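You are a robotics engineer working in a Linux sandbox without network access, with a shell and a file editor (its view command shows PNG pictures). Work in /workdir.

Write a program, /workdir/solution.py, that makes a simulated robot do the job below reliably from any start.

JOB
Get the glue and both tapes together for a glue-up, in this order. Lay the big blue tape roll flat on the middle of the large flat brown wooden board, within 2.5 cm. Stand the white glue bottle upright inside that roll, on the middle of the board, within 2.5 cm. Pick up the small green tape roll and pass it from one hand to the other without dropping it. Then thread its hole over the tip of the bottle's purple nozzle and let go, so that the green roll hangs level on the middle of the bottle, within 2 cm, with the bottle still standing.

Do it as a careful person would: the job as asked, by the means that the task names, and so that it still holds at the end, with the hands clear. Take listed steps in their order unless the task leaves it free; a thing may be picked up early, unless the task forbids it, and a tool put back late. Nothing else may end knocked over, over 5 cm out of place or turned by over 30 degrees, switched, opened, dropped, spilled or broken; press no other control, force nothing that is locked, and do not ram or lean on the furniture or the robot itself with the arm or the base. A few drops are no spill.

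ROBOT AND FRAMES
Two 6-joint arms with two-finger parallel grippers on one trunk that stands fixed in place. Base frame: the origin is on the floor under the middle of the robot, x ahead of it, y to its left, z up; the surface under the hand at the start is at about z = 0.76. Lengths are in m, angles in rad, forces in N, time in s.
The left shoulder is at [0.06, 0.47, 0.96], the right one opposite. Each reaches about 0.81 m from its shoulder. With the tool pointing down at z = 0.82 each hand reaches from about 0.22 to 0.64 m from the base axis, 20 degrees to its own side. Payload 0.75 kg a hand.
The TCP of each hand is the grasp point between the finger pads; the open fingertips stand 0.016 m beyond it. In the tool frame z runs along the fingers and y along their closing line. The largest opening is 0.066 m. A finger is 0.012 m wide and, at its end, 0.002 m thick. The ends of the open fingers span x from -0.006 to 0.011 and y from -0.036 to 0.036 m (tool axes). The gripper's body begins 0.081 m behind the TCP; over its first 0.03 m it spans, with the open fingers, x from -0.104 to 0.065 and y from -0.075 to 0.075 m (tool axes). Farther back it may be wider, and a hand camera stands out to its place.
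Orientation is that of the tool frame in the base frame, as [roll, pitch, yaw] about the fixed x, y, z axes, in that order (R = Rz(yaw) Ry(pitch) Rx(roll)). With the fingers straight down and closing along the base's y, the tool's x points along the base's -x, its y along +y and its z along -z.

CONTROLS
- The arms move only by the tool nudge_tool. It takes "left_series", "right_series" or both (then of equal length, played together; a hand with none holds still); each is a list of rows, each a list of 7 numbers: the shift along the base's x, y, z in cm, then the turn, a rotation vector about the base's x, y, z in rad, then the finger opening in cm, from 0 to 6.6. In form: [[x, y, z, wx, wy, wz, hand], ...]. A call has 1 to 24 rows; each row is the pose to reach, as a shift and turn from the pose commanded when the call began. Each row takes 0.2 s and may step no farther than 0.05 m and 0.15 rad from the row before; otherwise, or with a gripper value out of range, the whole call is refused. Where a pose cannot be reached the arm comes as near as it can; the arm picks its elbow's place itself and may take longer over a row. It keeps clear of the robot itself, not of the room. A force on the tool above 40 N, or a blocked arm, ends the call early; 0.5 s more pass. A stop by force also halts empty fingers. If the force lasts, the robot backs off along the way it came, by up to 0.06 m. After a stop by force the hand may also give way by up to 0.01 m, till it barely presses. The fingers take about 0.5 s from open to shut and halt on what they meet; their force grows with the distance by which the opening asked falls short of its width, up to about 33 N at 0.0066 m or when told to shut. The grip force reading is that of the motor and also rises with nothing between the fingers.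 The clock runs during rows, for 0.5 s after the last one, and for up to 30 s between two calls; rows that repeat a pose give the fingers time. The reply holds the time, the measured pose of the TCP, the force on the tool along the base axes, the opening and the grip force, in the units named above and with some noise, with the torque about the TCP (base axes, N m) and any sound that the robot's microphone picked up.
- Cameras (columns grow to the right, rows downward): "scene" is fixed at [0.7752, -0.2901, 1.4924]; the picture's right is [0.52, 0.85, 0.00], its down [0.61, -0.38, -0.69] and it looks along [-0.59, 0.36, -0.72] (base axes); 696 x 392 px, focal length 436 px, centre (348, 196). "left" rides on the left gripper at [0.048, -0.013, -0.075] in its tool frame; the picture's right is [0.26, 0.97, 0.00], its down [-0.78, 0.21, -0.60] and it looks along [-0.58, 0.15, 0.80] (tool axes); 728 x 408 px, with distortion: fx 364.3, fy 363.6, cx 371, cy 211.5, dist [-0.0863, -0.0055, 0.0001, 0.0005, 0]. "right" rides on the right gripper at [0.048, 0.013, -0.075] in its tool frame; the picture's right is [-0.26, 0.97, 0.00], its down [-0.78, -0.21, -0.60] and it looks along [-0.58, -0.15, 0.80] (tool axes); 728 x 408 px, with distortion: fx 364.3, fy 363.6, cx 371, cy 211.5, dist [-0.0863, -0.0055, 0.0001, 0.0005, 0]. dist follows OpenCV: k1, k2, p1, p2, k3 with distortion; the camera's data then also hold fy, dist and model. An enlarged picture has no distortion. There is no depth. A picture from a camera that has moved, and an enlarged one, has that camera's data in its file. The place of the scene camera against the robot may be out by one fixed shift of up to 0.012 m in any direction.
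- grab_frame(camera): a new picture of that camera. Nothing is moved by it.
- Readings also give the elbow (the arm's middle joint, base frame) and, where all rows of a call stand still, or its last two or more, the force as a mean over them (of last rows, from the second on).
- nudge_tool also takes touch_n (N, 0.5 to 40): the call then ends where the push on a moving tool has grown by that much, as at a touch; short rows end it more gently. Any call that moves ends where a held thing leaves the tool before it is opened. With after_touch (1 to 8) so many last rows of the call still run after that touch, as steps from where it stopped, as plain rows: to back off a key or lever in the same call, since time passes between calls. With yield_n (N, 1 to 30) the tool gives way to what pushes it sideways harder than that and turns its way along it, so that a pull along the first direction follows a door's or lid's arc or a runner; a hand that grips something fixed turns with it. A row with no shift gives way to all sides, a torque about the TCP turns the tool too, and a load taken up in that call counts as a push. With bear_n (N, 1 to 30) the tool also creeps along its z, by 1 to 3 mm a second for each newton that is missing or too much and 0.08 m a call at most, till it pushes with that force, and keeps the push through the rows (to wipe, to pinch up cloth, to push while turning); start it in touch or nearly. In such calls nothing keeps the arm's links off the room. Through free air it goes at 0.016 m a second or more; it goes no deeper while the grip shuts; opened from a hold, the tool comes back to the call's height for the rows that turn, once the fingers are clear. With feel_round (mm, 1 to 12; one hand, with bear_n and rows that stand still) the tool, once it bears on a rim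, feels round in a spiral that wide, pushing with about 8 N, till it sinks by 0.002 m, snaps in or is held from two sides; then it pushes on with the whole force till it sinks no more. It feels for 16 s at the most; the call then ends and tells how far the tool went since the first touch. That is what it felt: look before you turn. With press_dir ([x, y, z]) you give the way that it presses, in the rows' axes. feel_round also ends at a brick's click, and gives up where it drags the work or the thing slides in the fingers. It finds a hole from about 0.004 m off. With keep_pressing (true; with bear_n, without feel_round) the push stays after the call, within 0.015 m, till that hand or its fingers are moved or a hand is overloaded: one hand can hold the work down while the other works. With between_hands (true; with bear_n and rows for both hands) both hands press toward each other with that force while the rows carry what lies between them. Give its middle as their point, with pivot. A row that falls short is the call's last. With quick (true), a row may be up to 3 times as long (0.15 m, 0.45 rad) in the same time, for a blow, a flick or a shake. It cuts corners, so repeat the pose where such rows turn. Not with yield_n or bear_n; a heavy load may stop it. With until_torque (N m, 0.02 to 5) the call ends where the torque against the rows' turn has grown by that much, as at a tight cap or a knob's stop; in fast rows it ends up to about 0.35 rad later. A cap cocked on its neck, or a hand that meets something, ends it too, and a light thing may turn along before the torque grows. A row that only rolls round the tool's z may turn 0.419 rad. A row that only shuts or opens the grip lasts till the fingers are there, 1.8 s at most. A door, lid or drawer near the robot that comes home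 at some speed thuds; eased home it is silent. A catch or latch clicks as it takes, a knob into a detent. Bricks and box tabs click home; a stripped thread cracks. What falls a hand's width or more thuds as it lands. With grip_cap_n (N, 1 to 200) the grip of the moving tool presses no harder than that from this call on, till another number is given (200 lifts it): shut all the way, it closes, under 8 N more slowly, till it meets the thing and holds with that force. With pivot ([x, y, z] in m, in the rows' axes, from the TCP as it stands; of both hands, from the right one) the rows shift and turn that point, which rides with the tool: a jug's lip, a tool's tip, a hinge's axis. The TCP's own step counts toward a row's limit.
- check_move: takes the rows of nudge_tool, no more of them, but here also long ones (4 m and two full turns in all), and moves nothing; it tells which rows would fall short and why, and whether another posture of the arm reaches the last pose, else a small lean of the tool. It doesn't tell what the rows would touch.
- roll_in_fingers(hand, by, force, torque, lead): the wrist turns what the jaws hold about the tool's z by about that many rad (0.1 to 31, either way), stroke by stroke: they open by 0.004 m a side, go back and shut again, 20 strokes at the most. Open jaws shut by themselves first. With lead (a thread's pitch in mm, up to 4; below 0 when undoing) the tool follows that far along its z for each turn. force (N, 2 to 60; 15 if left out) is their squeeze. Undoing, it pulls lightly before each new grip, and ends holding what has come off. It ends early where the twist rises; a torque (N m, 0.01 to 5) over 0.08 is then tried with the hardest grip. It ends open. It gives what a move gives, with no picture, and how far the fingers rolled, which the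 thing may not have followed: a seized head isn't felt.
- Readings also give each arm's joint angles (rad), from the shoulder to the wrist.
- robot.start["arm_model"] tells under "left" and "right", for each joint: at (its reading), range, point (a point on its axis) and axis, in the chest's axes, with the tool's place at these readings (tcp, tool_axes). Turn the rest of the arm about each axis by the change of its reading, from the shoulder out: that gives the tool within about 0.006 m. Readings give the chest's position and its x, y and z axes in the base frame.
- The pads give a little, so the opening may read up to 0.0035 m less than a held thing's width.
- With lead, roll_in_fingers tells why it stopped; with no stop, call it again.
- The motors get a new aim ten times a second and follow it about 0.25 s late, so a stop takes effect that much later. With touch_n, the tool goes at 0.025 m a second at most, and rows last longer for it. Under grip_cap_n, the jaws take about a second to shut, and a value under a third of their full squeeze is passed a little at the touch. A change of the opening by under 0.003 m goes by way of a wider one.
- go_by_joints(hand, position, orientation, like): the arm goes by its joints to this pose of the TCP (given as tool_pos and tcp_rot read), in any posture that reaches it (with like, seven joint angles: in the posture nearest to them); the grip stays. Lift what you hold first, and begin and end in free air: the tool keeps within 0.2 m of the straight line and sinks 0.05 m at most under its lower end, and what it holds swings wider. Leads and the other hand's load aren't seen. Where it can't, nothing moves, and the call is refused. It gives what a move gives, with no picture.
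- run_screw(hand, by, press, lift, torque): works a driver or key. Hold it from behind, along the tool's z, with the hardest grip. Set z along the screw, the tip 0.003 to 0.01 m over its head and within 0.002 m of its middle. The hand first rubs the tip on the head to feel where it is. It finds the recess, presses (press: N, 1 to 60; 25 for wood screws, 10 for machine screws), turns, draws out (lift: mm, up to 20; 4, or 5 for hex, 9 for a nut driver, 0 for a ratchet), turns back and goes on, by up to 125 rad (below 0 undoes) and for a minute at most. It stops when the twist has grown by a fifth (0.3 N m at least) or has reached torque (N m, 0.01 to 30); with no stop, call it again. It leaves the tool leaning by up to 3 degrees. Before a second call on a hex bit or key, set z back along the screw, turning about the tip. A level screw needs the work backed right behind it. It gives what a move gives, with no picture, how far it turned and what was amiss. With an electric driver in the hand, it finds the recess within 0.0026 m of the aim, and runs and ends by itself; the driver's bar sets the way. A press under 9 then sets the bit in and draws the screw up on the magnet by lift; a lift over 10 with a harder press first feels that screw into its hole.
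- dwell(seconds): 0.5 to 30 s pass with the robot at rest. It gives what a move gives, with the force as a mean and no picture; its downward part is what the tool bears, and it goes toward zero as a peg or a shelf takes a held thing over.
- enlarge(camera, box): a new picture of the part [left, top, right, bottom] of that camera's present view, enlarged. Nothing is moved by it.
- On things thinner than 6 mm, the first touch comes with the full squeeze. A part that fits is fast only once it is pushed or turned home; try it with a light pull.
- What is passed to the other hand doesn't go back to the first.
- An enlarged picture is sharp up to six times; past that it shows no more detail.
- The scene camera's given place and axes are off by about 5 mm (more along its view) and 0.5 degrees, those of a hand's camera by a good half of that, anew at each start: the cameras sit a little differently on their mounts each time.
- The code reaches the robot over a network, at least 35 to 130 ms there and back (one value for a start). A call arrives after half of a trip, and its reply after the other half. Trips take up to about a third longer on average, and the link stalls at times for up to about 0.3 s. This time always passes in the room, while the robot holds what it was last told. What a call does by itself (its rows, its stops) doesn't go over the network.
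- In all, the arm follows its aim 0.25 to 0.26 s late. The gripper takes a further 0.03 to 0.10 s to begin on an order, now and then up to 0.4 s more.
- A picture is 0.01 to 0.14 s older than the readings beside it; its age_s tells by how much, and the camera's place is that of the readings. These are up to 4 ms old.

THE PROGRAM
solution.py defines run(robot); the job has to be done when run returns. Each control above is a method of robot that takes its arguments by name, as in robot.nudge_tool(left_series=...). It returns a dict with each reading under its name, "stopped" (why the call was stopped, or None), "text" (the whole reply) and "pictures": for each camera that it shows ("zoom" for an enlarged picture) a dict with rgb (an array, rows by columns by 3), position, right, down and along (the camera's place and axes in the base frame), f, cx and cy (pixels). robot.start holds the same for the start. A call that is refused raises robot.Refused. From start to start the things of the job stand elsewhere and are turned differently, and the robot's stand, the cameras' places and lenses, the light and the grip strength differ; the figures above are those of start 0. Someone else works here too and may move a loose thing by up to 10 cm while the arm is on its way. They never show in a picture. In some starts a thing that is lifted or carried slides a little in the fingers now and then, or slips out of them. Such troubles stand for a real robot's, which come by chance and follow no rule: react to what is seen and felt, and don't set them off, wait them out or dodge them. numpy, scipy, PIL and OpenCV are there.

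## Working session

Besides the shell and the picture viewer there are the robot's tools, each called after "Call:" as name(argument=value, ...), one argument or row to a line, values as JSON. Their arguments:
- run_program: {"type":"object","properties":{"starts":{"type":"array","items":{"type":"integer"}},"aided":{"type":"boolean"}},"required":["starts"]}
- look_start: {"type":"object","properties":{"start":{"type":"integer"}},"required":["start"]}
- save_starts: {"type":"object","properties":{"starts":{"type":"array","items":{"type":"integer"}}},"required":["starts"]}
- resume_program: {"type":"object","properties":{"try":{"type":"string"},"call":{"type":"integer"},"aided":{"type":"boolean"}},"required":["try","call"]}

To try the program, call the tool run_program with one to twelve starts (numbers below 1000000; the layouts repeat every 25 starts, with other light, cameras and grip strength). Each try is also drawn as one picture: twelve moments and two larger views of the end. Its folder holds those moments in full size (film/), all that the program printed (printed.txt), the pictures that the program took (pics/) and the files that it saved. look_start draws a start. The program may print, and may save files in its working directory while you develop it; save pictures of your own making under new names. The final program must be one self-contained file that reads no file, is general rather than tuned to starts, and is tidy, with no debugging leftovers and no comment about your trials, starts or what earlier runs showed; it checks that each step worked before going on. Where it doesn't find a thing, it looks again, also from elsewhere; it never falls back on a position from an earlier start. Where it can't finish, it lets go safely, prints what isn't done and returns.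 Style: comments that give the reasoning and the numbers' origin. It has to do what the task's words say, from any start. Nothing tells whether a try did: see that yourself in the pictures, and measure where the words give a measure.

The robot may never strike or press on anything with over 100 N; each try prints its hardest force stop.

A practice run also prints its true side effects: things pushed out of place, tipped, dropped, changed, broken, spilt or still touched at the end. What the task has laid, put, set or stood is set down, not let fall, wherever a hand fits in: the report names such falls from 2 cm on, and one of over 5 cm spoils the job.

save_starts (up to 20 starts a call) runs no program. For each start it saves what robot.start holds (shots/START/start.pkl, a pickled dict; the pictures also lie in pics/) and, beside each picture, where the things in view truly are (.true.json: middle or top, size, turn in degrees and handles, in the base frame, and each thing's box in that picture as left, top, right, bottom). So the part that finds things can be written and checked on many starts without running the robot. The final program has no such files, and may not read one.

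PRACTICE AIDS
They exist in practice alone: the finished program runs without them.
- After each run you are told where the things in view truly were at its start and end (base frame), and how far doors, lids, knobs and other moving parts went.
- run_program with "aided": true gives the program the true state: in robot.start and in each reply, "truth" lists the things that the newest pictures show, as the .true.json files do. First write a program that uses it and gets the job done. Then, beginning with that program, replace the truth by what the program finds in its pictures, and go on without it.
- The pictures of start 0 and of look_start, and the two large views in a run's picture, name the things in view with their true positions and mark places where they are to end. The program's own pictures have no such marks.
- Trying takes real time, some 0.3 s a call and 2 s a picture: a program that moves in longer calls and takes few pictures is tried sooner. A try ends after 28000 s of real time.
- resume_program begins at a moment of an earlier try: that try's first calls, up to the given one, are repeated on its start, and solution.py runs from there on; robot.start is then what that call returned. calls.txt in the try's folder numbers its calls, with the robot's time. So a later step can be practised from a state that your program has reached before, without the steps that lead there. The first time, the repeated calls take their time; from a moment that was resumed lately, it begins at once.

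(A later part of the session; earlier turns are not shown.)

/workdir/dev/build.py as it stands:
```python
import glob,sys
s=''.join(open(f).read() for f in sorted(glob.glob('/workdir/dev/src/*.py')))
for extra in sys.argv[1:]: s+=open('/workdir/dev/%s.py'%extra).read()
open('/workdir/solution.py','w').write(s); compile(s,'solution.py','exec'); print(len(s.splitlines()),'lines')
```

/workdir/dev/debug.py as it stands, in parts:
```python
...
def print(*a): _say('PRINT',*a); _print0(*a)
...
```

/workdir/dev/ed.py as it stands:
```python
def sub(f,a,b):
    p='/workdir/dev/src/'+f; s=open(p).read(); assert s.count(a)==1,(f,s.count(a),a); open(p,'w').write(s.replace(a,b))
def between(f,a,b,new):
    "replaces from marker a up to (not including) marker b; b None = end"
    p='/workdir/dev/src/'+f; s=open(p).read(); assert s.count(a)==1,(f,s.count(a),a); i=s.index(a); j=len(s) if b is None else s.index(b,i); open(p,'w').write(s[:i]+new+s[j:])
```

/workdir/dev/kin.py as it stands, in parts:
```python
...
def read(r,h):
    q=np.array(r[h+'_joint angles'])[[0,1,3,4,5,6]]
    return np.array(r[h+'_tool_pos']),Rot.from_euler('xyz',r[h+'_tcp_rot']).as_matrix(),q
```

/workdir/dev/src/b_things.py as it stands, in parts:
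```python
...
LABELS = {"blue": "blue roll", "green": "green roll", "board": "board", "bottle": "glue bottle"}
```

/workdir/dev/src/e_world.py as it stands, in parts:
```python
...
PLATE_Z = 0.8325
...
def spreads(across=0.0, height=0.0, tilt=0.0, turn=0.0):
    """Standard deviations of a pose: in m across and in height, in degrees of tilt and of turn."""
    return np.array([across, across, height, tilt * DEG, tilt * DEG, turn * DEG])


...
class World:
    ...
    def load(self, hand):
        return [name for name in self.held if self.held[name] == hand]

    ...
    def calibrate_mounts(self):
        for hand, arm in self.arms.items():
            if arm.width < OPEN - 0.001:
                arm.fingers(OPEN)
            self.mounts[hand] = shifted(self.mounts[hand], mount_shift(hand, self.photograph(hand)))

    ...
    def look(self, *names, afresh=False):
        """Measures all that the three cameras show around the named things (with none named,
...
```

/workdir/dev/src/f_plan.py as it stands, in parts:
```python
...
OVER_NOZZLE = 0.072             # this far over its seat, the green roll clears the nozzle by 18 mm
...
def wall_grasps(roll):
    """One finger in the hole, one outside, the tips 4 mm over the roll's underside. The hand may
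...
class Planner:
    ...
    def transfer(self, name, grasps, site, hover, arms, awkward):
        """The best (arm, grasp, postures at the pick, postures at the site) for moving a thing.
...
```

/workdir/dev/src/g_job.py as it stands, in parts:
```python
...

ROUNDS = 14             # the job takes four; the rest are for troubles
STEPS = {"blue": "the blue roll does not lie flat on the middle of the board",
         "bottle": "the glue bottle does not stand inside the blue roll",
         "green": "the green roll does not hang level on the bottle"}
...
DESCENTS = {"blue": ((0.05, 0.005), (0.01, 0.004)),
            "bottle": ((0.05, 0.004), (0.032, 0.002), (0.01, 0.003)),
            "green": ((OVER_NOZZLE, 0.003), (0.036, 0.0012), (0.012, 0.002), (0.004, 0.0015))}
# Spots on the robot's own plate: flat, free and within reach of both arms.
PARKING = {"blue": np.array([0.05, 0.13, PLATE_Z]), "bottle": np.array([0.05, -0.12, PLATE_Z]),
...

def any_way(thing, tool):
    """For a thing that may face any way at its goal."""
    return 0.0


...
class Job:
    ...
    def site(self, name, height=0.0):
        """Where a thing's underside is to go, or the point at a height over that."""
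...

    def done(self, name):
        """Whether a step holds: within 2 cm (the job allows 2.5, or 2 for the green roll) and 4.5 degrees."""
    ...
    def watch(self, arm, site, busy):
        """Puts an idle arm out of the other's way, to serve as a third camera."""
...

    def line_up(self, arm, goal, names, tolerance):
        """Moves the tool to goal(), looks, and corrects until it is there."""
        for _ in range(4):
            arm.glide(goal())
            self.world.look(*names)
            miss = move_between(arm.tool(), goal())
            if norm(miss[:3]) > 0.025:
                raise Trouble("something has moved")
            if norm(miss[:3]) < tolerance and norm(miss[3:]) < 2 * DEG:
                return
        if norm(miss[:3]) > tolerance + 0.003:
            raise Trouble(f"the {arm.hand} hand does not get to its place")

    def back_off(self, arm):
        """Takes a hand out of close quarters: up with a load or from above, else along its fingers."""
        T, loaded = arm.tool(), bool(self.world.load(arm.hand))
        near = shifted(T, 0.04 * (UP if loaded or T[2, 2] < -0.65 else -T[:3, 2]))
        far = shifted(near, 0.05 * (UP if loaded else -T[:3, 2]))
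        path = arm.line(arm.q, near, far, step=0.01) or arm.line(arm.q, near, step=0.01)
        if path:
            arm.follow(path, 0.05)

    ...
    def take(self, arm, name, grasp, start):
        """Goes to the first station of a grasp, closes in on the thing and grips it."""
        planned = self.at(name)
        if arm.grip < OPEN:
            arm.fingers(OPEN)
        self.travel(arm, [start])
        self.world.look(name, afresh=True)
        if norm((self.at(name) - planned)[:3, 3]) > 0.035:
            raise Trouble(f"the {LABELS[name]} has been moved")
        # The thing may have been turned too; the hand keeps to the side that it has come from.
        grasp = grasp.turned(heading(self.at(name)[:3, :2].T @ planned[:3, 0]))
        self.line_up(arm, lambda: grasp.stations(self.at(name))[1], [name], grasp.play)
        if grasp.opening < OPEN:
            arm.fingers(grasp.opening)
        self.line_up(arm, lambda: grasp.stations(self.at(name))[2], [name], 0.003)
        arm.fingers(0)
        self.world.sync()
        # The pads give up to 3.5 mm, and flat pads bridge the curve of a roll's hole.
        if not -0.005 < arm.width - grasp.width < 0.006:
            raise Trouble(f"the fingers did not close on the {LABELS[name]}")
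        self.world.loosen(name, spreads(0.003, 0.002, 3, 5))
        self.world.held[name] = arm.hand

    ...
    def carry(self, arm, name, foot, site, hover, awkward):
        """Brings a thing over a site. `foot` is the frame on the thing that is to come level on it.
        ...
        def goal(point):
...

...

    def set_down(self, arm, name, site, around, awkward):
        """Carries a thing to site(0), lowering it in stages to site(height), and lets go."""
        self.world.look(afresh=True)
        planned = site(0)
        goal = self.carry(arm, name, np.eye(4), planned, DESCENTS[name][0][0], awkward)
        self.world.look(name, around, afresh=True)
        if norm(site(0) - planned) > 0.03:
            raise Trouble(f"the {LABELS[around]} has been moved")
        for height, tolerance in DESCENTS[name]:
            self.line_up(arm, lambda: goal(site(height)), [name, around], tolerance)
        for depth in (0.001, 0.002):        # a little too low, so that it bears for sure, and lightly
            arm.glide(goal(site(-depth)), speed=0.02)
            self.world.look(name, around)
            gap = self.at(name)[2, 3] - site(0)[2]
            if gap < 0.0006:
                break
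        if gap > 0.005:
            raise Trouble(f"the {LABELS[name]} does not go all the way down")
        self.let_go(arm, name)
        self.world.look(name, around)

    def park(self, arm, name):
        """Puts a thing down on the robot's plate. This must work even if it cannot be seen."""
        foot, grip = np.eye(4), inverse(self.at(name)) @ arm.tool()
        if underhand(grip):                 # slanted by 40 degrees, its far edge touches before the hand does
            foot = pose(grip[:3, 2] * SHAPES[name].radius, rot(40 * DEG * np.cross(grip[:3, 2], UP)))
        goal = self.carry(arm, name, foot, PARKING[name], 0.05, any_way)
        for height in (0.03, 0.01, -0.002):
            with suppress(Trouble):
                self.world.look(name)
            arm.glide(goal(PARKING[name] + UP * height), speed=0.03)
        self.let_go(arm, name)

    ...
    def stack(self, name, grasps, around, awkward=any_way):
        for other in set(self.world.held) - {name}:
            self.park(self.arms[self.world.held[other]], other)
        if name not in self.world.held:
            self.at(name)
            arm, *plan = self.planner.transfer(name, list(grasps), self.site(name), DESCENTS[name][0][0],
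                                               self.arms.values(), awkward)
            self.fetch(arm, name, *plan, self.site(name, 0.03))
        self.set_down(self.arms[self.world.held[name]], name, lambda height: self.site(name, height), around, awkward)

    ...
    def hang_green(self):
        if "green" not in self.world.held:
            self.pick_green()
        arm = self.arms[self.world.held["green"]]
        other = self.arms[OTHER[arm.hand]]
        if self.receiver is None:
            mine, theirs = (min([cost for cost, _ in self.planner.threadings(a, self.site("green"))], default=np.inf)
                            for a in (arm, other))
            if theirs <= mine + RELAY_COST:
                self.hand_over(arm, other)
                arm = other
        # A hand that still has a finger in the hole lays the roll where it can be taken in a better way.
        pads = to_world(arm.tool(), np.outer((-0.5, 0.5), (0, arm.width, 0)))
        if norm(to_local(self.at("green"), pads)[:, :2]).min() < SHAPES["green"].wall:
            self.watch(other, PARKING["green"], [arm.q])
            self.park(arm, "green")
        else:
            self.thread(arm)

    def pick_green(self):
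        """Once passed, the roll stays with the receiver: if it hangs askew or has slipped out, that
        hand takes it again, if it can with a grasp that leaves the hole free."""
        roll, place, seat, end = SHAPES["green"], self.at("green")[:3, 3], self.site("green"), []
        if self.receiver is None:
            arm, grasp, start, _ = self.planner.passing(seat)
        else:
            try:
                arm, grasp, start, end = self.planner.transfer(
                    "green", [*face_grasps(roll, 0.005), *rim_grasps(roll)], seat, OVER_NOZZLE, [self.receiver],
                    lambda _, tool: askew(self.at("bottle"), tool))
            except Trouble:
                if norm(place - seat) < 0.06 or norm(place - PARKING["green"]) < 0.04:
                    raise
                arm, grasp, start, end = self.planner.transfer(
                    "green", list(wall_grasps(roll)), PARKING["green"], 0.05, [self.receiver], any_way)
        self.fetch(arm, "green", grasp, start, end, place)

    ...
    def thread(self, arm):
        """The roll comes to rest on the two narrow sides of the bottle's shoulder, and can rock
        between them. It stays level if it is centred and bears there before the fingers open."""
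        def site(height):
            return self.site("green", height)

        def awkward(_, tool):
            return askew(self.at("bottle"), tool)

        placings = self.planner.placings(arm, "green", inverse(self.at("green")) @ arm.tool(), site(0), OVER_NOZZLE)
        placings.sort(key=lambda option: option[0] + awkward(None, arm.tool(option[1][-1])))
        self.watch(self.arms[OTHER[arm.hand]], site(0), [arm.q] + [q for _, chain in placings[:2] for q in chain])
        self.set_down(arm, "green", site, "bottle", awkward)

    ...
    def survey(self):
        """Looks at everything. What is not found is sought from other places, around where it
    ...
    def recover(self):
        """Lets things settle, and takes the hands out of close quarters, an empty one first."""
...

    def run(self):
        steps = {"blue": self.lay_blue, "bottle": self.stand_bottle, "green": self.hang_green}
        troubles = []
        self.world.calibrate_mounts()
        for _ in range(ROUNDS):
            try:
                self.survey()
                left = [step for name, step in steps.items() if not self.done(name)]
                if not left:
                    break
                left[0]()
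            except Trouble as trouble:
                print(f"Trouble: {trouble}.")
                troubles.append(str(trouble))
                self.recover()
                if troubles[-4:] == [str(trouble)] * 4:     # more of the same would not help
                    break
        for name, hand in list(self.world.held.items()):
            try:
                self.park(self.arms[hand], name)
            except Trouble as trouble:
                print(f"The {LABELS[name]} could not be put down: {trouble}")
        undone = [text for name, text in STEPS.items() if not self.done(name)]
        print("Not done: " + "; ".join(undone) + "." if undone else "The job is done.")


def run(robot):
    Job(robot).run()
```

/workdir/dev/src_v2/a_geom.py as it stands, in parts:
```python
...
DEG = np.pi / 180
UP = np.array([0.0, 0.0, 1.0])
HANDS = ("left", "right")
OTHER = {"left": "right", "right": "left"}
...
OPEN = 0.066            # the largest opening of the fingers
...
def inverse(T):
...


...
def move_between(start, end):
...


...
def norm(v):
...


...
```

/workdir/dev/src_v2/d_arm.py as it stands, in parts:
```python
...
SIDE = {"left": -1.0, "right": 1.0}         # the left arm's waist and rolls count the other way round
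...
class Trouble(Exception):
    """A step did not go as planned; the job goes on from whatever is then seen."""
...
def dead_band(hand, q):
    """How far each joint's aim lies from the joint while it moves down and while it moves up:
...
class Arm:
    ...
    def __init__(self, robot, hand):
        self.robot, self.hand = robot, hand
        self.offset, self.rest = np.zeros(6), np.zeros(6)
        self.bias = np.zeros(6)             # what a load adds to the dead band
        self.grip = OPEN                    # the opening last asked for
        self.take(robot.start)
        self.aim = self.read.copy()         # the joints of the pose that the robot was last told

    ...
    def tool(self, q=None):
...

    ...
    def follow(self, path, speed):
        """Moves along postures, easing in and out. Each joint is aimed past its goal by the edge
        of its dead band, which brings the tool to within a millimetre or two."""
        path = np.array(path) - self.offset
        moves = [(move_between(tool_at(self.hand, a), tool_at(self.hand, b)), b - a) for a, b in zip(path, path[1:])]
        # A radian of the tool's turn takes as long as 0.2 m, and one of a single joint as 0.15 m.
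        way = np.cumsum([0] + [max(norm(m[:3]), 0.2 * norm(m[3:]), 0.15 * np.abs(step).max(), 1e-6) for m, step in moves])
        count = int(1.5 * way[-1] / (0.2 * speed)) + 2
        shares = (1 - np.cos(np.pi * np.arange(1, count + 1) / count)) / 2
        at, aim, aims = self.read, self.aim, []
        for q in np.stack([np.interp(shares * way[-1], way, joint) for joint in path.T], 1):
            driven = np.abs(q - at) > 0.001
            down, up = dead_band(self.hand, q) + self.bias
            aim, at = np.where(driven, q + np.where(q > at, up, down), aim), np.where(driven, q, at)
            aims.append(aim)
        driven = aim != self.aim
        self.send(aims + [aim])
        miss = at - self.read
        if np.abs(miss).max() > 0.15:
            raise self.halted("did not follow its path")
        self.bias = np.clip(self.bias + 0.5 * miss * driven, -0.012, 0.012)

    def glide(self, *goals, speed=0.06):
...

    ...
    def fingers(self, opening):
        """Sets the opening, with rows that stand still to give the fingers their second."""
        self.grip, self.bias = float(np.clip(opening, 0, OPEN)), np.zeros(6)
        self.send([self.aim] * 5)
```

```bash
cd /workdir && cat dev/ed.py dev/summ.py dev/lib.py; cat dev/an12.py
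```

```text
def sub(f,a,b):
    p='/workdir/dev/src/'+f; s=open(p).read(); assert s.count(a)==1,(f,s.count(a),a); open(p,'w').write(s.replace(a,b))
def between(f,a,b,new):
    "replaces from marker a up to (not including) marker b; b None = end"
    p='/workdir/dev/src/'+f; s=open(p).read(); assert s.count(a)==1,(f,s.count(a),a); i=s.index(a); j=len(s) if b is None else s.index(b,i); open(p,'w').write(s[:i]+new+s[j:])
import sys,glob,re,pickle,numpy as np
for r in sorted(glob.glob('/workdir/runs/%03d_*'%int(sys.argv[1])),key=lambda r:int(r.split('start')[1])):
    try: L=open(r+'/trace.txt').read().splitlines()
    except: print(r,'no trace'); continue
    ev=[];n=0;big=0
    for l in L[4:]:
        m=re.match(r'  look (\d+)',l)
        if m:
            n=int(m[1])
            for v in re.findall(r' [lr]\[([^\]]*)\]',l):
                v=np.array(v.split(),float)
                if np.linalg.norm(v[:3])>9 or np.linalg.norm(v[3:])>2.2: ev.append('%d:corr%.0f/%.1f'%(n,np.linalg.norm(v[:3]),np.linalg.norm(v[3:])))
        elif re.match(r'\s*(PRINT|STOP|SOUND|doubt|search|JUMP|park)',l): ev.append('%d:%s'%(n,l.strip().split('|')[0][:110].replace('PRINT ','').replace('Trouble: ','!')))
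        elif l.startswith('take'): w=l.split(); ev.append('%s%s%s'%(w[1][0].upper(),w[2][:3],w[4]))
        elif 'glide miss' in l:
            v=np.array(l.split('[')[1].strip(']').split(),float)
            if np.linalg.norm(v[:3])>6: ev.append('%d:miss%.0f'%(n,np.linalg.norm(v[:3])))
    seat=[l for l in L if 'seat[' in l]
    print(r.split('/')[-1],'n=%d'%n,' '.join(ev),'||',re.search(r'lean \S+',seat[-1])[0] if seat and 'lean' in seat[-1] else '',seat[-1].split('|')[-1] if seat else '')
import glob,os,pickle,json
_here=os.path.dirname(os.path.abspath(__file__))
for _f in sorted(glob.glob(_here+'/src/*.py')): exec(compile(open(_f).read(),_f,'exec'))
np.set_printoptions(linewidth=220,suppress=True,precision=1)
NAMES={'masking tape':'blue','insulating tape':'green','walnut offcut':'board','glue bottle':'bottle'}
def truth_poses(tr):
    return {NAMES[t['name']]:pose([*t['centre'][:2],t['foot_top_z'][0]],rot_z(t['yaw']*DEG)) for t in tr if t['name'] in NAMES}
def readpose(r,h): return pose(r[h+'_tool_pos'],Rotation.from_euler('xyz',r[h+'_tcp_rot']).as_matrix())
def draw(view,poses,names,solids=None,k=1):
    im=cv2.resize((view.rgb[:,:,::-1]*255).astype(np.uint8),None,fx=k,fy=k,interpolation=cv2.INTER_CUBIC)
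    for n in names:
        for colour,pts,nr in outline(view,poses,n,solids(poses,n,view) if solids else ()):
            px,_=view.project(view.camera(poses),to_world(poses[n],pts))
            off,ok=find_edges(view,colour,px,nr,4)
            for p,o,g in zip(px,off,ok):
                cv2.circle(im,tuple(np.int32(((p+0.5)*k-0.5)*16)),16,(0,255,255) if g and abs(o)<1.6 else (0,0,255),-1,shift=4)
    return im
import sys; sys.path.insert(0,'dev')
from lib import *
for r in sorted(sum([glob.glob('runs/%03d_*'%int(a)) for a in sys.argv[1:]],[])):
    L=[e for e in pickle.load(open(r+'/log.pkl','rb')) if e['names']==('green','bottle')]
    for p,a,b in zip(L,L[1:],L[2:]):
        if 'green' in a['held'] and 'green' not in b['held']:
            h=a['held']['green']; B=inverse(a['poses']['bottle']); tool=B@a['poses'][h]; s=-np.sign(tool[1,2]); f=np.array([s,s,1])
            o=lambda e:(lambda G:'%s%s'%((1000*G[:3,3]*f).round(1),(G[:2,2]*s/DEG).round(1)))(inverse(e['poses']['bottle'])@e['poses']['green'])
            grip=inverse(a['poses']['green'])@a['poses'][h]
            print(r[5:].ljust(12),'az %3.0f'%(np.arcsin(tool[0,2]*s)/DEG),'tip r %.1f'%(1000*norm(grip[:2,3])-16),'pitch %.1f'%(np.arcsin(grip[2,2])/DEG),o(p),o(a),'->',o(b),b['truth']['green']['tilt'],'yaw %.0f'%((b['truth']['green']['yaw']-b['truth']['bottle']['yaw'])%360))
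```

```bash
cd /workdir && cat > dev/q2.py <<'E'
from lib import *
rows=[]
for r in sorted(glob.glob('/workdir/runs/018_*')+glob.glob('/workdir/runs/020_*')+glob.glob('/workdir/runs/022_*')):
    L=pickle.load(open(r+'/log.pkl','rb'))
    for h in HANDS:
        R={}
        for a,b in zip(L,L[1:]):
            if b['calls']-a['calls']>5: continue
            A,B=a['arms'][h],b['arms'][h]
            d=B['aim']-A['aim']; dq=B['read']-A['read']
            band=dead_band(h,B['read'])
            for j in range(6):
                if abs(d[j])>1e-6 and abs(dq[j])>0.002:
                    up=int(dq[j]>0)
                    R.setdefault((j,up),[]).append(1000*(B['aim'][j]-B['read'][j]-band[up,j]))
        if len(R.get((1,0),[]))>=2 and len(R.get((1,1),[]))>=2:
            rows.append([[np.mean(R.get((j,u),[np.nan])) for u in (0,1)]+[np.std(R.get((j,u),[np.nan])) for u in (0,1)] for j in range(6)])
rows=np.array(rows); print(rows.shape)
for j in range(6):
    x=rows[:,j]; ok=~np.isnan(x).any(1); x=x[ok]
    print(j,'mean',x[:,:2].mean(0),'between-run sd',x[:,:2].std(0),'corr %.2f'%np.corrcoef(x[:,0],x[:,1])[0,1],'within sd',x[:,2:].mean(0))
E
cd dev && python3 q2.py
```

```text
(58, 6, 4)
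0 mean [ 0.5 -0.4] between-run sd [0.8 0.7] corr -0.11 within sd [1.3 1.2]
1 mean [ 4.  -1.5] between-run sd [7.8 1.5] corr 0.18 within sd [9.7 3.6]
2 mean [ 0.4 -0.5] between-run sd [2.  2.3] corr 0.05 within sd [4.8 4. ]
3 mean [ 0.9 -2.4] between-run sd [3.4 3.4] corr 0.62 within sd [5.  4.3]
4 mean [-1.6 -1.4] between-run sd [2. 2.] corr 0.32 within sd [3.4 3.5]
5 mean [ 2.1 -1.1] between-run sd [2.6 2.5] corr 0.32 within sd [4.1 4.4]
```

```bash
cd /workdir && cp -r dev/src dev/src_v3 && cat > /tmp/e.py <<'E'
import sys; sys.path.insert(0,'/workdir/dev')
from ed import *
sub('d_arm.py','self.bias = np.zeros(6)             # what a load adds to the dead band',
 'self.bias = np.zeros((2, 6))        # what the load and this arm\'s friction add to the dead band\'s edges')
sub('d_arm.py','''        at, aim, aims = self.read, self.aim, []
''','''        at, aim, aims, sense = self.read, self.aim, [], np.zeros(6)
''')
sub('d_arm.py','''            down, up = dead_band(self.hand, q) + self.bias
            aim, at = np.where(driven, q + np.where(q > at, up, down), aim), np.where(driven, q, at)
            aims.append(aim)
        driven = aim != self.aim
''','''            down, up = dead_band(self.hand, q) + self.bias
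            sense = np.where(driven, np.sign(q - at), sense)
            aim, at = np.where(driven, q + np.where(sense > 0, up, down), aim), np.where(driven, q, at)
            aims.append(aim)
''')
sub('d_arm.py','self.bias = np.clip(self.bias + 0.5 * miss * driven, -0.012, 0.012)',
 'self.bias = np.clip(self.bias + 0.5 * miss * [sense < 0, sense > 0], -0.015, 0.015)')
sub('d_arm.py','float(np.clip(opening, 0, OPEN)), np.zeros(6)','float(np.clip(opening, 0, OPEN)), np.zeros((2, 6))')
between('g_job.py','    def line_up(','    def back_off','''    def line_up(self, arm, goal, names, across, height):
        """Moves the tool to goal(), looks, and corrects until it is there within the two tolerances."""
        tolerance = spreads(across, height)[:3]
        for _ in range(4):
            arm.glide(goal())
            self.world.look(*names)
            miss = move_between(arm.tool(), goal())
            if norm(miss[:3]) > 0.025:
                raise Trouble("something has moved")
            if norm(miss[:3] / tolerance) < 1 and norm(miss[3:]) < 2 * DEG:
                return
        if norm(miss[:3] / (tolerance + 0.003)) > 1:
            raise Trouble(f"the {arm.hand} hand does not get to its place")

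''')
sub('g_job.py','[1], [name], grasp.play)','[1], [name], grasp.play, grasp.play)')
sub('g_job.py','[2], [name], 0.003)','[2], [name], 0.003, 0.003)')
sub('g_job.py','[name, around], tolerance)','[name, around], tolerance, 0.004)')
E
python3 /tmp/e.py; grep -n "bias" dev/debug.py | cut -c1-200
```

```text
76:    if same and np.abs(self.read-a).max()>0.003: _say('   anchor',self.hand,(1000*(self.read-a)).round(0),'bias',(1000*self.bias).round(0))
```

```bash
cd /workdir && cat > /tmp/e.py <<'E'
import sys; sys.path.insert(0,'/workdir/dev')
from ed import *
between('g_job.py',"# Spots on the robot's own plate","def any_way",'''# How far to its arm's side a thing is put down on the robot's own plate, which is flat and free.
# Both arms reach the middle; the other two spots leave room beside it.
PARKING = {"green": 0.0, "blue": 0.13, "bottle": 0.24}


def parking(arm, name):
    return np.array([0.05, -SIDE[arm.hand] * PARKING[name], PLATE_Z])


''')
sub('g_job.py','''        foot, grip = np.eye(4), inverse(self.at(name)) @ arm.tool()
''','''        spot, foot, grip = parking(arm, name), np.eye(4), inverse(self.at(name)) @ arm.tool()
''')
sub('g_job.py','foot, PARKING[name], 0.05, any_way)','foot, spot, 0.05, any_way)')
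sub('g_job.py','goal(PARKING[name] + UP * height)','goal(spot + UP * height)')
sub('g_job.py','self.watch(other, PARKING["green"], [arm.q])','self.watch(other, parking(arm, "green"), [arm.q])')
sub('g_job.py','''                if norm(place - seat) < 0.06 or norm(place - PARKING["green"]) < 0.04:
                    raise
                arm, grasp, start, end = self.planner.transfer(
                    "green", list(wall_grasps(roll)), PARKING["green"], 0.05, [self.receiver], any_way)
''','''                spot = parking(self.receiver, "green")
                if norm(place - seat) < 0.06 or norm(place - spot) < 0.04:
                    raise
                arm, grasp, start, end = self.planner.transfer(
                    "green", list(wall_grasps(roll)), spot, 0.05, [self.receiver], any_way)
''')
sub('g_job.py','ROUNDS = 14 ','ROUNDS = 16 ')
between('g_job.py','    def run(self):','def run(robot)','''    def empty_hands(self):
        for name, hand in list(self.world.held.items()):
            try:
                self.park(self.arms[hand], name)
            except Trouble as trouble:
                print(f"The {LABELS[name]} could not be put down: {trouble}.")
                self.recover()

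    def run(self):
        steps = {"blue": self.lay_blue, "bottle": self.stand_bottle, "green": self.hang_green}
        troubles = []
        self.world.calibrate_mounts()
        for _ in range(ROUNDS):
            try:
                self.survey()
                left = [step for name, step in steps.items() if not self.done(name)]
                if not left:
                    break
                left[0]()
            except Trouble as trouble:
                print(f"Trouble: {trouble}.")
                troubles.append(str(trouble))
                self.recover()
                if troubles[-5:] == [str(trouble)] * 5:     # more of the same would not help
                    break
                if troubles[-3:] == [str(trouble)] * 3:     # a new grip may get round it
                    self.empty_hands()
        self.empty_hands()
        undone = [text for name, text in STEPS.items() if not self.done(name)]
        print("Not done: " + "; ".join(undone) + "." if undone else "The job is done.")


''')
sub('g_job.py','''        def site(height):
            return self.site("green", height)

        def awkward(_, tool):''','''        def awkward(_, tool):''')
sub('g_job.py','''        placings = self.planner.placings(arm, "green", inverse(self.at("green")) @ arm.tool(), site(0), OVER_NOZZLE)''',
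'''        seat = self.site("green")
        placings = self.planner.placings(arm, "green", inverse(self.at("green")) @ arm.tool(), seat, OVER_NOZZLE)''')
sub('g_job.py','self.watch(self.arms[OTHER[arm.hand]], site(0), [arm.q]','self.watch(self.arms[OTHER[arm.hand]], seat, [arm.q]')
sub('g_job.py','self.set_down(arm, "green", site, "bottle", awkward)','self.set_down(arm, "green", "bottle", awkward)')
sub('g_job.py','name, lambda height: self.site(name, height), around, awkward)','name, around, awkward)')
between('g_job.py','    def set_down(','        if gap > 0.005','''    def set_down(self, arm, name, around, awkward):
        """Carries a thing to its site on or in `around`, lowers it in stages and lets go."""
        self.world.look(afresh=True)
        planned = self.site(name)
        goal = self.carry(arm, name, np.eye(4), planned, DESCENTS[name][0][0], awkward)
        self.world.look(name, around, afresh=True)
        if norm(self.site(name) - planned) > 0.03:
            raise Trouble(f"the {LABELS[around]} has been moved")
        for height, tolerance in DESCENTS[name]:
            self.line_up(arm, lambda: goal(self.site(name, height)), [name, around], tolerance, 0.004)
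        for depth in (0.001, 0.002):        # a little too low, so that it bears for sure, and lightly
            arm.glide(goal(self.site(name, -depth)), speed=0.02)
            self.world.look(name, around)
            gap = self.at(name)[2, 3] - self.site(name)[2]
            if gap < 0.0006:
                break
''')
E
python3 /tmp/e.py; python3 dev/mkdrop.py 104:bottle:lift:1.0 105:bottle:carry:0.6 102:bottle:lift:1.0 119:bottle:carry:0.3 120:taker:carry:0.2 121:giver:carry:0.5 122:blue:carry:0.5 123:taker:hover:0.5
```

```text
1768 lines
```

```bash
cd /workdir && grep -n "_TAB=" solution.py | cut -c1-400 && grep -n "PARKING\|parking(" dev/src/*.py && python3 -c "
import ast;ast.parse(open('solution.py').read());print('ok')" && ls runs | tail -3
```

```text
1770:_TAB=[([0.484, -0.036], 'bottle', 'lift', 1.0), ([0.504, 0.024], 'bottle', 'carry', 0.6), ([0.696, 0.639], 'bottle', 'lift', 1.0), ([0.517, 0.068], 'bottle', 'carry', 0.3), ([0.501, -0.152], 'taker', 'carry', 0.2), ([0.52, -0.042], 'giver', 'carry', 0.5), ([0.515, -0.17], 'blue', 'carry', 0.5), ([0.505, -0.141], 'taker', 'hover', 0.5)]
dev/src/g_job.py:19:PARKING = {"green": 0.0, "blue": 0.13, "bottle": 0.24}
dev/src/g_job.py:22:def parking(arm, name):
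dev/src/g_job.py:23:    return np.array([0.05, -SIDE[arm.hand] * PARKING[name], PLATE_Z])
dev/src/g_job.py:170:        spot, foot, grip = parking(arm, name), np.eye(4), inverse(self.at(name)) @ arm.tool()
dev/src/g_job.py:225:            self.watch(other, parking(arm, "green"), [arm.q])
dev/src/g_job.py:242:                spot = parking(self.receiver, "green")
ok
022_start115
022_start116
022_start117
```

Call:
run_program(
  starts=[104,105,102,119,120,121,122,123],
  aided=true,
)

```text
start 104: the program ran to its end; ended at 253 s after 254 calls; force stops 0; side effects: none; picture: runs/023_start104/film.png
truly, at the start (base frame, m): masking tape middle [0.254, -0.081, 0.772], turned -180.0 degrees; walnut offcut middle [0.484, -0.036, 0.77], turned 175.0 degrees; glue bottle middle [0.447, 0.123, 0.847], turned -88.0 degrees; insulating tape middle [0.339, -0.217, 0.769], turned -34.0 degrees; polishing cloth middle [0.516, -0.27, 0.768], its own corners [[0.455, -0.14, 0.761], [0.534, -0.291, 0.761], [0.558, -0.399, 0.761], [0.654, -0.259, 0.761]], 70% lying open; bench brush middle [0.518, 0.269, 0.783], turned -90.0 degrees; pencil middle [0.595, 0.255, 0.764], turned -81.0 degrees; guitar end jack plug middle [0.65, -0.23, 0.767], turned 179.0 degrees
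truly, at the end (base frame, m): masking tape middle [0.485, -0.036, 0.792], turned -90.0 degrees; walnut offcut middle [0.484, -0.036, 0.77], turned 175.0 degrees; glue bottle middle [0.485, -0.039, 0.867], turned -120.0 degrees; insulating tape middle [0.486, -0.039, 0.91], turned -109.0 degrees; bench brush middle [0.518, 0.269, 0.783], turned -90.0 degrees; red test probe middle [0.675, -0.005, 0.765], turned -90.0 degrees; pencil middle [0.595, 0.255, 0.764], turned -81.0 degrees; polishing cloth middle [0.516, -0.27, 0.768], its own corners [[0.455, -0.14, 0.761], [0.534, -0.291, 0.761], [0.558, -0.399, 0.761], [0.654, -0.259, 0.761]], 70% lying open; black test probe middle [0.675, 0.145, 0.765], turned -90.0 degrees; guitar end jack plug middle [0.65, -0.23, 0.767], turned 179.0 degrees; amp end jack plug middle [0.72, -0.23, 0.767], turned 178.0 degrees
truly, parts that move: meter dial turns from 0 (shut) to 110 (open) degrees: 0 at the start, 0 to 0 on the way, 0 at the end
plan ['bottle', 'lift', 1.0]
Trouble: the left arm stopped: the held thing left the tool.
The job is done.
looks 55 calls 254 real 294

start 105: the program ran to its end; ended at 372 s after 367 calls; force stops 0; side effects: none; picture: runs/023_start105/film.png
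truly, at the start (base frame, m): masking tape middle [0.33, -0.03, 0.772], turned -90.0 degrees; walnut offcut middle [0.504, 0.024, 0.77], turned 120.0 degrees; glue bottle middle [0.266, 0.092, 0.847], turned -126.0 degrees; insulating tape middle [0.343, -0.148, 0.769], turned 88.0 degrees; bench brush middle [0.518, 0.269, 0.783], turned -90.0 degrees; polishing cloth middle [0.516, -0.27, 0.768], its own corners [[0.455, -0.14, 0.761], [0.534, -0.291, 0.761], [0.558, -0.399, 0.761], [0.654, -0.259, 0.761]], 70% lying open; pencil middle [0.595, 0.255, 0.764], turned -81.0 degrees
truly, at the end (base frame, m): masking tape middle [0.506, 0.023, 0.792], turned -35.0 degrees; walnut offcut middle [0.504, 0.024, 0.77], turned 120.0 degrees; glue bottle middle [0.507, 0.023, 0.867], turned 61.0 degrees; insulating tape middle [0.507, 0.023, 0.91], turned -17.0 degrees; bench brush middle [0.518, 0.269, 0.783], turned -90.0 degrees; pencil middle [0.595, 0.255, 0.764], turned -81.0 degrees; black test probe middle [0.675, 0.145, 0.765], turned -90.0 degrees; red test probe middle [0.675, -0.005, 0.765], turned -90.0 degrees; polishing cloth middle [0.516, -0.27, 0.768], its own corners [[0.455, -0.14, 0.761], [0.534, -0.291, 0.761], [0.558, -0.399, 0.761], [0.654, -0.259, 0.761]], 70% lying open; maple test block middle [0.61, 0.4, 0.795], turned -78.0 degrees; guitar end jack plug middle [0.65, -0.23, 0.767], turned 179.0 degrees
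truly, parts that move: guitar volume knob turns from 0 (shut) to 270 (open) degrees: 270 at the start, 270 to 270 on the way, 270 at the end; inner tone knob turns from 0 (shut) to 270 (open) degrees: 135 at the start, 135 to 135 on the way, 135 at the end; outer tone knob turns from 0 (shut) to 270 (open) degrees: 270 at the start, 270 to 270 on the way, 270 at the end; meter dial turns from 0 (shut) to 110 (open) degrees: 0 at the start, 0 to 0 on the way, 0 at the end
plan ['bottle', 'carry', 0.6]
Trouble: the right arm stopped: the held thing left the tool.
Trouble: the right arm finds no clear way.
Trouble: the right arm cannot reach its goal from here.
Trouble: the right arm finds no clear way.
Trouble: the right arm finds no clear way.
Trouble: the right arm finds no clear way.
The job is done.
looks 88 calls 367 real 451

start 102: the program ran to its end; ended at 288 s after 252 calls; force stops 0; side effects: none; picture: runs/023_start102/film.png
truly, at the start (base frame, m): masking tape middle [0.479, 0.542, 0.772], turned 46.0 degrees; walnut offcut middle [0.696, 0.639, 0.77], turned -112.0 degrees; glue bottle middle [0.45, 0.668, 0.847], turned 121.0 degrees; insulating tape middle [0.73, 0.313, 0.769], turned -1.0 degrees
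truly, at the end (base frame, m): masking tape middle [0.698, 0.64, 0.792], turned -4.0 degrees; walnut offcut middle [0.697, 0.638, 0.77], turned -112.0 degrees; glue bottle middle [0.699, 0.64, 0.867], turned 135.0 degrees; insulating tape middle [0.698, 0.64, 0.91], turned 107.0 degrees; polishing cloth middle [0.91, 0.457, 0.768], its own corners [[0.774, 0.506, 0.761], [0.936, 0.455, 0.761], [1.031, 0.395, 0.761], [0.999, 0.563, 0.761]], 70% lying open; red test probe middle [0.834, 0.757, 0.765], turned -45.0 degrees; bench brush middle [0.53, 0.839, 0.783], turned -45.0 degrees; pencil middle [0.594, 0.884, 0.764], turned -36.0 degrees; black test probe middle [0.728, 0.863, 0.765], turned -45.0 degrees; guitar end jack plug middle [0.975, 0.58, 0.767], turned -136.0 degrees; amp end jack plug middle [1.025, 0.63, 0.767], turned -137.0 degrees
truly, parts that move: tools drawer slides from 0 (shut) to 400 (open) mm: 0 at the start, 0 to 0 on the way, 0 at the end; meter dial turns from 0 (shut) to 110 (open) degrees: 0 at the start, 0 to 0 on the way, 0 at the end
plan ['bottle', 'lift', 1.0]
Trouble: the left arm stopped: the held thing left the tool.
The job is done.
looks 61 calls 252 real 287

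start 119: the program ran to its end; ended at 220 s after 253 calls; force stops 1, the hardest at 40 N; side effects: glue is still touched; picture: runs/023_start119/film.png
truly, at the start (base frame, m): masking tape middle [0.31, 0.013, 0.772], turned -27.0 degrees; walnut offcut middle [0.517, 0.068, 0.77], turned -109.0 degrees; glue bottle middle [0.308, 0.148, 0.847], turned -10.0 degrees; insulating tape middle [0.335, -0.215, 0.769], turned 121.0 degrees; bench brush middle [0.518, 0.319, 0.783], turned -90.0 degrees; pencil middle [0.595, 0.305, 0.764], turned -81.0 degrees; polishing cloth middle [0.516, -0.22, 0.768], its own corners [[0.455, -0.09, 0.761], [0.534, -0.241, 0.761], [0.559, -0.349, 0.761], [0.654, -0.209, 0.761]], 70% lying open; maple test block middle [0.61, 0.45, 0.795], turned -78.0 degrees; black test probe middle [0.675, 0.195, 0.765], turned -90.0 degrees
truly, at the end (base frame, m): masking tape middle [0.517, 0.068, 0.792], turned -12.0 degrees; walnut offcut middle [0.517, 0.068, 0.77], turned -109.0 degrees; glue bottle middle [0.515, 0.07, 0.889], turned -111.0 degrees; insulating tape middle [0.335, -0.215, 0.769], turned 121.0 degrees; red test probe middle [0.675, 0.045, 0.765], turned -90.0 degrees; black test probe middle [0.675, 0.195, 0.765], turned -90.0 degrees; pencil middle [0.595, 0.305, 0.764], turned -81.0 degrees; bench brush middle [0.518, 0.319, 0.783], turned -90.0 degrees; guitar end jack plug middle [0.65, -0.18, 0.767], turned 179.0 degrees; polishing cloth middle [0.516, -0.22, 0.768], its own corners [[0.455, -0.09, 0.761], [0.534, -0.241, 0.761], [0.559, -0.349, 0.761], [0.654, -0.209, 0.761]], 70% lying open; amp end jack plug middle [0.72, -0.18, 0.767], turned 178.0 degrees; meter dial middle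 [0.892, 0.12, 0.799], turned to 0.0 degrees (shut 0.0, open 110.0); maple test block middle [0.61, 0.45, 0.795], turned -78.0 degrees; multimeter middle [0.91, 0.12, 0.777], turned -90.0 degrees; red test lead middle [0.902, 0.001, 0.762]
truly, parts that move: meter dial turns from 0 (shut) to 110 (open) degrees: 0 at the start, 0 to 0 on the way, 0 at the end
plan ['bottle', 'carry', 0.3]
Trouble: the left arm stopped: the held thing left the tool.
Trouble: the left arm finds no clear way.
Trouble: the glue bottle is not where it was.
Trouble: the left arm stopped: stopped in row 5 (left hand): the force on the tool passed its limit at 40 N (the readings are from after the stop); the commanded pose is now the measured one.
Trouble: the left arm finds no clear way.
Trouble: the left arm finds no clear way.
Trouble: the left arm finds no clear way.
The glue bottle could not be put down: the left arm finds no clear way.
Trouble: the left arm finds no clear way.
The glue bottle could not be put down: the left arm finds no clear way.
Trouble: the left arm finds no clear way.
The glue bottle could not be put down: the left arm finds no clear way.
Not done: the glue bottle does not stand inside the blue roll; the green roll does not hang level on the bottle.
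looks 61 calls 253 real 289

start 120: the program ran to its end; ended at 222 s after 215 calls; force stops 0; side effects: insulating tape was dropped, not set down; picture: runs/023_start120/film.png
truly, at the start (base frame, m): masking tape middle [0.276, -0.017, 0.772], turned -175.0 degrees; walnut offcut middle [0.501, -0.152, 0.77], turned -96.0 degrees; glue bottle middle [0.455, 0.138, 0.847], turned 73.0 degrees; insulating tape middle [0.362, -0.4, 0.769], turned 118.0 degrees; bench brush middle [0.518, 0.169, 0.783], turned -90.0 degrees; pencil middle [0.595, 0.155, 0.764], turned -81.0 degrees; maple test block middle [0.61, 0.3, 0.795], turned -78.0 degrees; polishing cloth middle [0.516, -0.37, 0.768], its own corners [[0.456, -0.24, 0.761], [0.534, -0.391, 0.761], [0.559, -0.499, 0.761], [0.654, -0.359, 0.761]], 70% lying open
truly, at the end (base frame, m): masking tape middle [0.501, -0.153, 0.792], turned -176.0 degrees; walnut offcut middle [0.501, -0.152, 0.77], turned -97.0 degrees; glue bottle middle [0.5, -0.152, 0.867], turned 44.0 degrees; insulating tape middle [0.341, -0.248, 0.769], turned 4.0 degrees; polishing cloth middle [0.516, -0.37, 0.768], its own corners [[0.456, -0.24, 0.761], [0.534, -0.391, 0.761], [0.559, -0.499, 0.761], [0.654, -0.359, 0.761]], 70% lying open; guitar end jack plug middle [0.65, -0.329, 0.767], turned 179.0 degrees; red test probe middle [0.675, -0.105, 0.765], turned -90.0 degrees
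truly, parts that move: meter dial turns from 0 (shut) to 110 (open) degrees: 0 at the start, 0 to 0 on the way, 0 at the end
plan ['taker', 'carry', 0.2]
Trouble: the left arm stopped: the held thing left the tool.
Trouble: no free arm can bring the green roll to its place.
Trouble: no free arm can bring the green roll to its place.
Trouble: no free arm can bring the green roll to its place.
Trouble: no free arm can bring the green roll to its place.
Trouble: no free arm can bring the green roll to its place.
Not done: the green roll does not hang level on the bottle.
looks 45 calls 215 real 250

start 121: the program ran to its end; ended at 281 s after 299 calls; force stops 0; side effects: none; picture: runs/023_start121/film.png
truly, at the start (base frame, m): masking tape middle [0.331, -0.114, 0.772], turned 120.0 degrees; walnut offcut middle [0.52, -0.042, 0.77], turned -98.0 degrees; glue bottle middle [0.398, 0.11, 0.847], turned -25.0 degrees; insulating tape middle [0.381, -0.314, 0.769], turned -95.0 degrees; polishing cloth middle [0.516, -0.27, 0.768], its own corners [[0.456, -0.14, 0.761], [0.534, -0.291, 0.761], [0.559, -0.399, 0.761], [0.654, -0.259, 0.761]], 70% lying open; bench brush middle [0.518, 0.269, 0.783], turned -90.0 degrees; pencil middle [0.595, 0.255, 0.764], turned -81.0 degrees; guitar end jack plug middle [0.65, -0.229, 0.767], turned 179.0 degrees
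truly, at the end (base frame, m): masking tape middle [0.523, -0.04, 0.792], turned 112.0 degrees; walnut offcut middle [0.52, -0.042, 0.77], turned -99.0 degrees; glue bottle middle [0.523, -0.044, 0.867], turned 15.0 degrees; insulating tape middle [0.523, -0.044, 0.91], turned 126.0 degrees; black test probe middle [0.675, 0.145, 0.765], turned -90.0 degrees; pencil middle [0.595, 0.255, 0.764], turned -81.0 degrees; red test probe middle [0.675, -0.005, 0.765], turned -90.0 degrees; bench brush middle [0.518, 0.269, 0.783], turned -90.0 degrees; maple test block middle [0.61, 0.4, 0.795], turned -78.0 degrees; guitar end jack plug middle [0.65, -0.229, 0.767], turned 179.0 degrees; polishing cloth middle [0.516, -0.27, 0.768], its own corners [[0.456, -0.14, 0.761], [0.534, -0.291, 0.761], [0.559, -0.399, 0.761], [0.654, -0.259, 0.761]], 70% lying open; amp end jack plug middle [0.72, -0.23, 0.767], turned 178.0 degrees; meter dial middle [0.892, 0.07, 0.799], turned to 0.0 degrees (shut 0.0, open 110.0); multimeter middle [0.91, 0.07, 0.777], turned -90.0 degrees; wiping cloth middle [0.765, 0.395, 0.761], its own corners [[0.691, 0.49, 0.761], [0.67, 0.321, 0.761], [0.839, 0.3, 0.761], [0.86, 0.469, 0.761]], 100% lying open
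truly, parts that move: meter dial turns from 0 (shut) to 110 (open) degrees: 0 at the start, 0 to 0 on the way, 0 at the end; guitar volume knob turns from 0 (shut) to 270 (open) degrees: 270 at the start, 270 to 270 on the way, 270 at the end
plan ['giver', 'carry', 0.5]
Trouble: the right arm stopped: the held thing left the tool.
Trouble: something has moved.
The job is done.
looks 63 calls 299 real 344

start 122: the program ran to its end; ended at 266 s after 269 calls; force stops 0; side effects: none; picture: runs/023_start122/film.png
truly, at the start (base frame, m): masking tape middle [0.323, -0.102, 0.772], turned -172.0 degrees; walnut offcut middle [0.515, -0.17, 0.77], turned 175.0 degrees; glue bottle middle [0.349, 0.154, 0.847], turned 178.0 degrees; insulating tape middle [0.369, -0.347, 0.769], turned -5.0 degrees; bench brush middle [0.518, 0.169, 0.783], turned -90.0 degrees
truly, at the end (base frame, m): masking tape middle [0.516, -0.169, 0.792], turned 139.0 degrees; walnut offcut middle [0.515, -0.17, 0.77], turned 175.0 degrees; glue bottle middle [0.517, -0.168, 0.867], turned -136.0 degrees; insulating tape middle [0.517, -0.169, 0.91], turned -52.0 degrees; red test probe middle [0.675, -0.105, 0.765], turned -90.0 degrees; black test probe middle [0.675, 0.045, 0.765], turned -90.0 degrees; bench brush middle [0.518, 0.169, 0.783], turned -90.0 degrees; pencil middle [0.595, 0.155, 0.764], turned -81.0 degrees; polishing cloth middle [0.516, -0.37, 0.768], its own corners [[0.456, -0.24, 0.761], [0.534, -0.391, 0.761], [0.559, -0.499, 0.761], [0.654, -0.359, 0.761]], 70% lying open; guitar end jack plug middle [0.65, -0.329, 0.767], turned 179.0 degrees; amp end jack plug middle [0.72, -0.33, 0.767], turned 178.0 degrees; maple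 test block middle [0.61, 0.3, 0.795], turned -78.0 degrees
truly, parts that move: meter dial turns from 0 (shut) to 110 (open) degrees: 0 at the start, 0 to 0 on the way, 0 at the end
plan ['blue', 'carry', 0.5]
Trouble: the right arm stopped: the held thing left the tool.
The job is done.
looks 58 calls 269 real 319

start 123: the program ran to its end; ended at 266 s after 276 calls; force stops 0; side effects: insulating tape doesn't lie flat; picture: runs/023_start123/film.png
truly, at the start (base frame, m): masking tape middle [0.314, -0.027, 0.772], turned 132.0 degrees; walnut offcut middle [0.505, -0.141, 0.77], turned -36.0 degrees; glue bottle middle [0.333, 0.115, 0.847], turned -112.0 degrees; insulating tape middle [0.311, -0.239, 0.769], turned 174.0 degrees; bench brush middle [0.518, 0.169, 0.783], turned -90.0 degrees; pencil middle [0.595, 0.155, 0.764], turned -81.0 degrees; maple test block middle [0.61, 0.3, 0.795], turned -78.0 degrees; polishing cloth middle [0.516, -0.37, 0.768], its own corners [[0.456, -0.24, 0.761], [0.534, -0.391, 0.761], [0.559, -0.499, 0.761], [0.654, -0.359, 0.761]], 70% lying open
truly, at the end (base frame, m): masking tape middle [0.506, -0.141, 0.792], turned 102.0 degrees; walnut offcut middle [0.505, -0.141, 0.77], turned -36.0 degrees; glue bottle middle [0.506, -0.14, 0.867], turned -120.0 degrees; insulating tape middle [0.518, -0.146, 0.945], turned 128.0 degrees; bench brush middle [0.518, 0.169, 0.783], turned -90.0 degrees; red test probe middle [0.675, -0.105, 0.765], turned -90.0 degrees; pencil middle [0.595, 0.155, 0.764], turned -81.0 degrees; black test probe middle [0.675, 0.045, 0.765], turned -90.0 degrees; polishing cloth middle [0.516, -0.37, 0.768], its own corners [[0.456, -0.24, 0.761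], [0.534, -0.391, 0.761], [0.559, -0.499, 0.761], [0.654, -0.359, 0.761]], 70% lying open; guitar end jack plug middle [0.65, -0.329, 0.767], turned 179.0 degrees
truly, parts that move: meter dial turns from 0 (shut) to 110 (open) degrees: 0 at the start, 0 to 0 on the way, 0 at the end
plan ['taker', 'hover', 0.5]
Trouble: something has moved.
Trouble: the left arm stopped: the held thing left the tool.
Trouble: no free arm can bring the green roll to its place.
Trouble: no free arm can bring the green roll to its place.
Trouble: no free arm can bring the green roll to its place.
Trouble: no free arm can bring the green roll to its place.
Trouble: no free arm can bring the green roll to its place.
Not done: the green roll does not hang level on the bottle.
looks 63 calls 276 real 312
```

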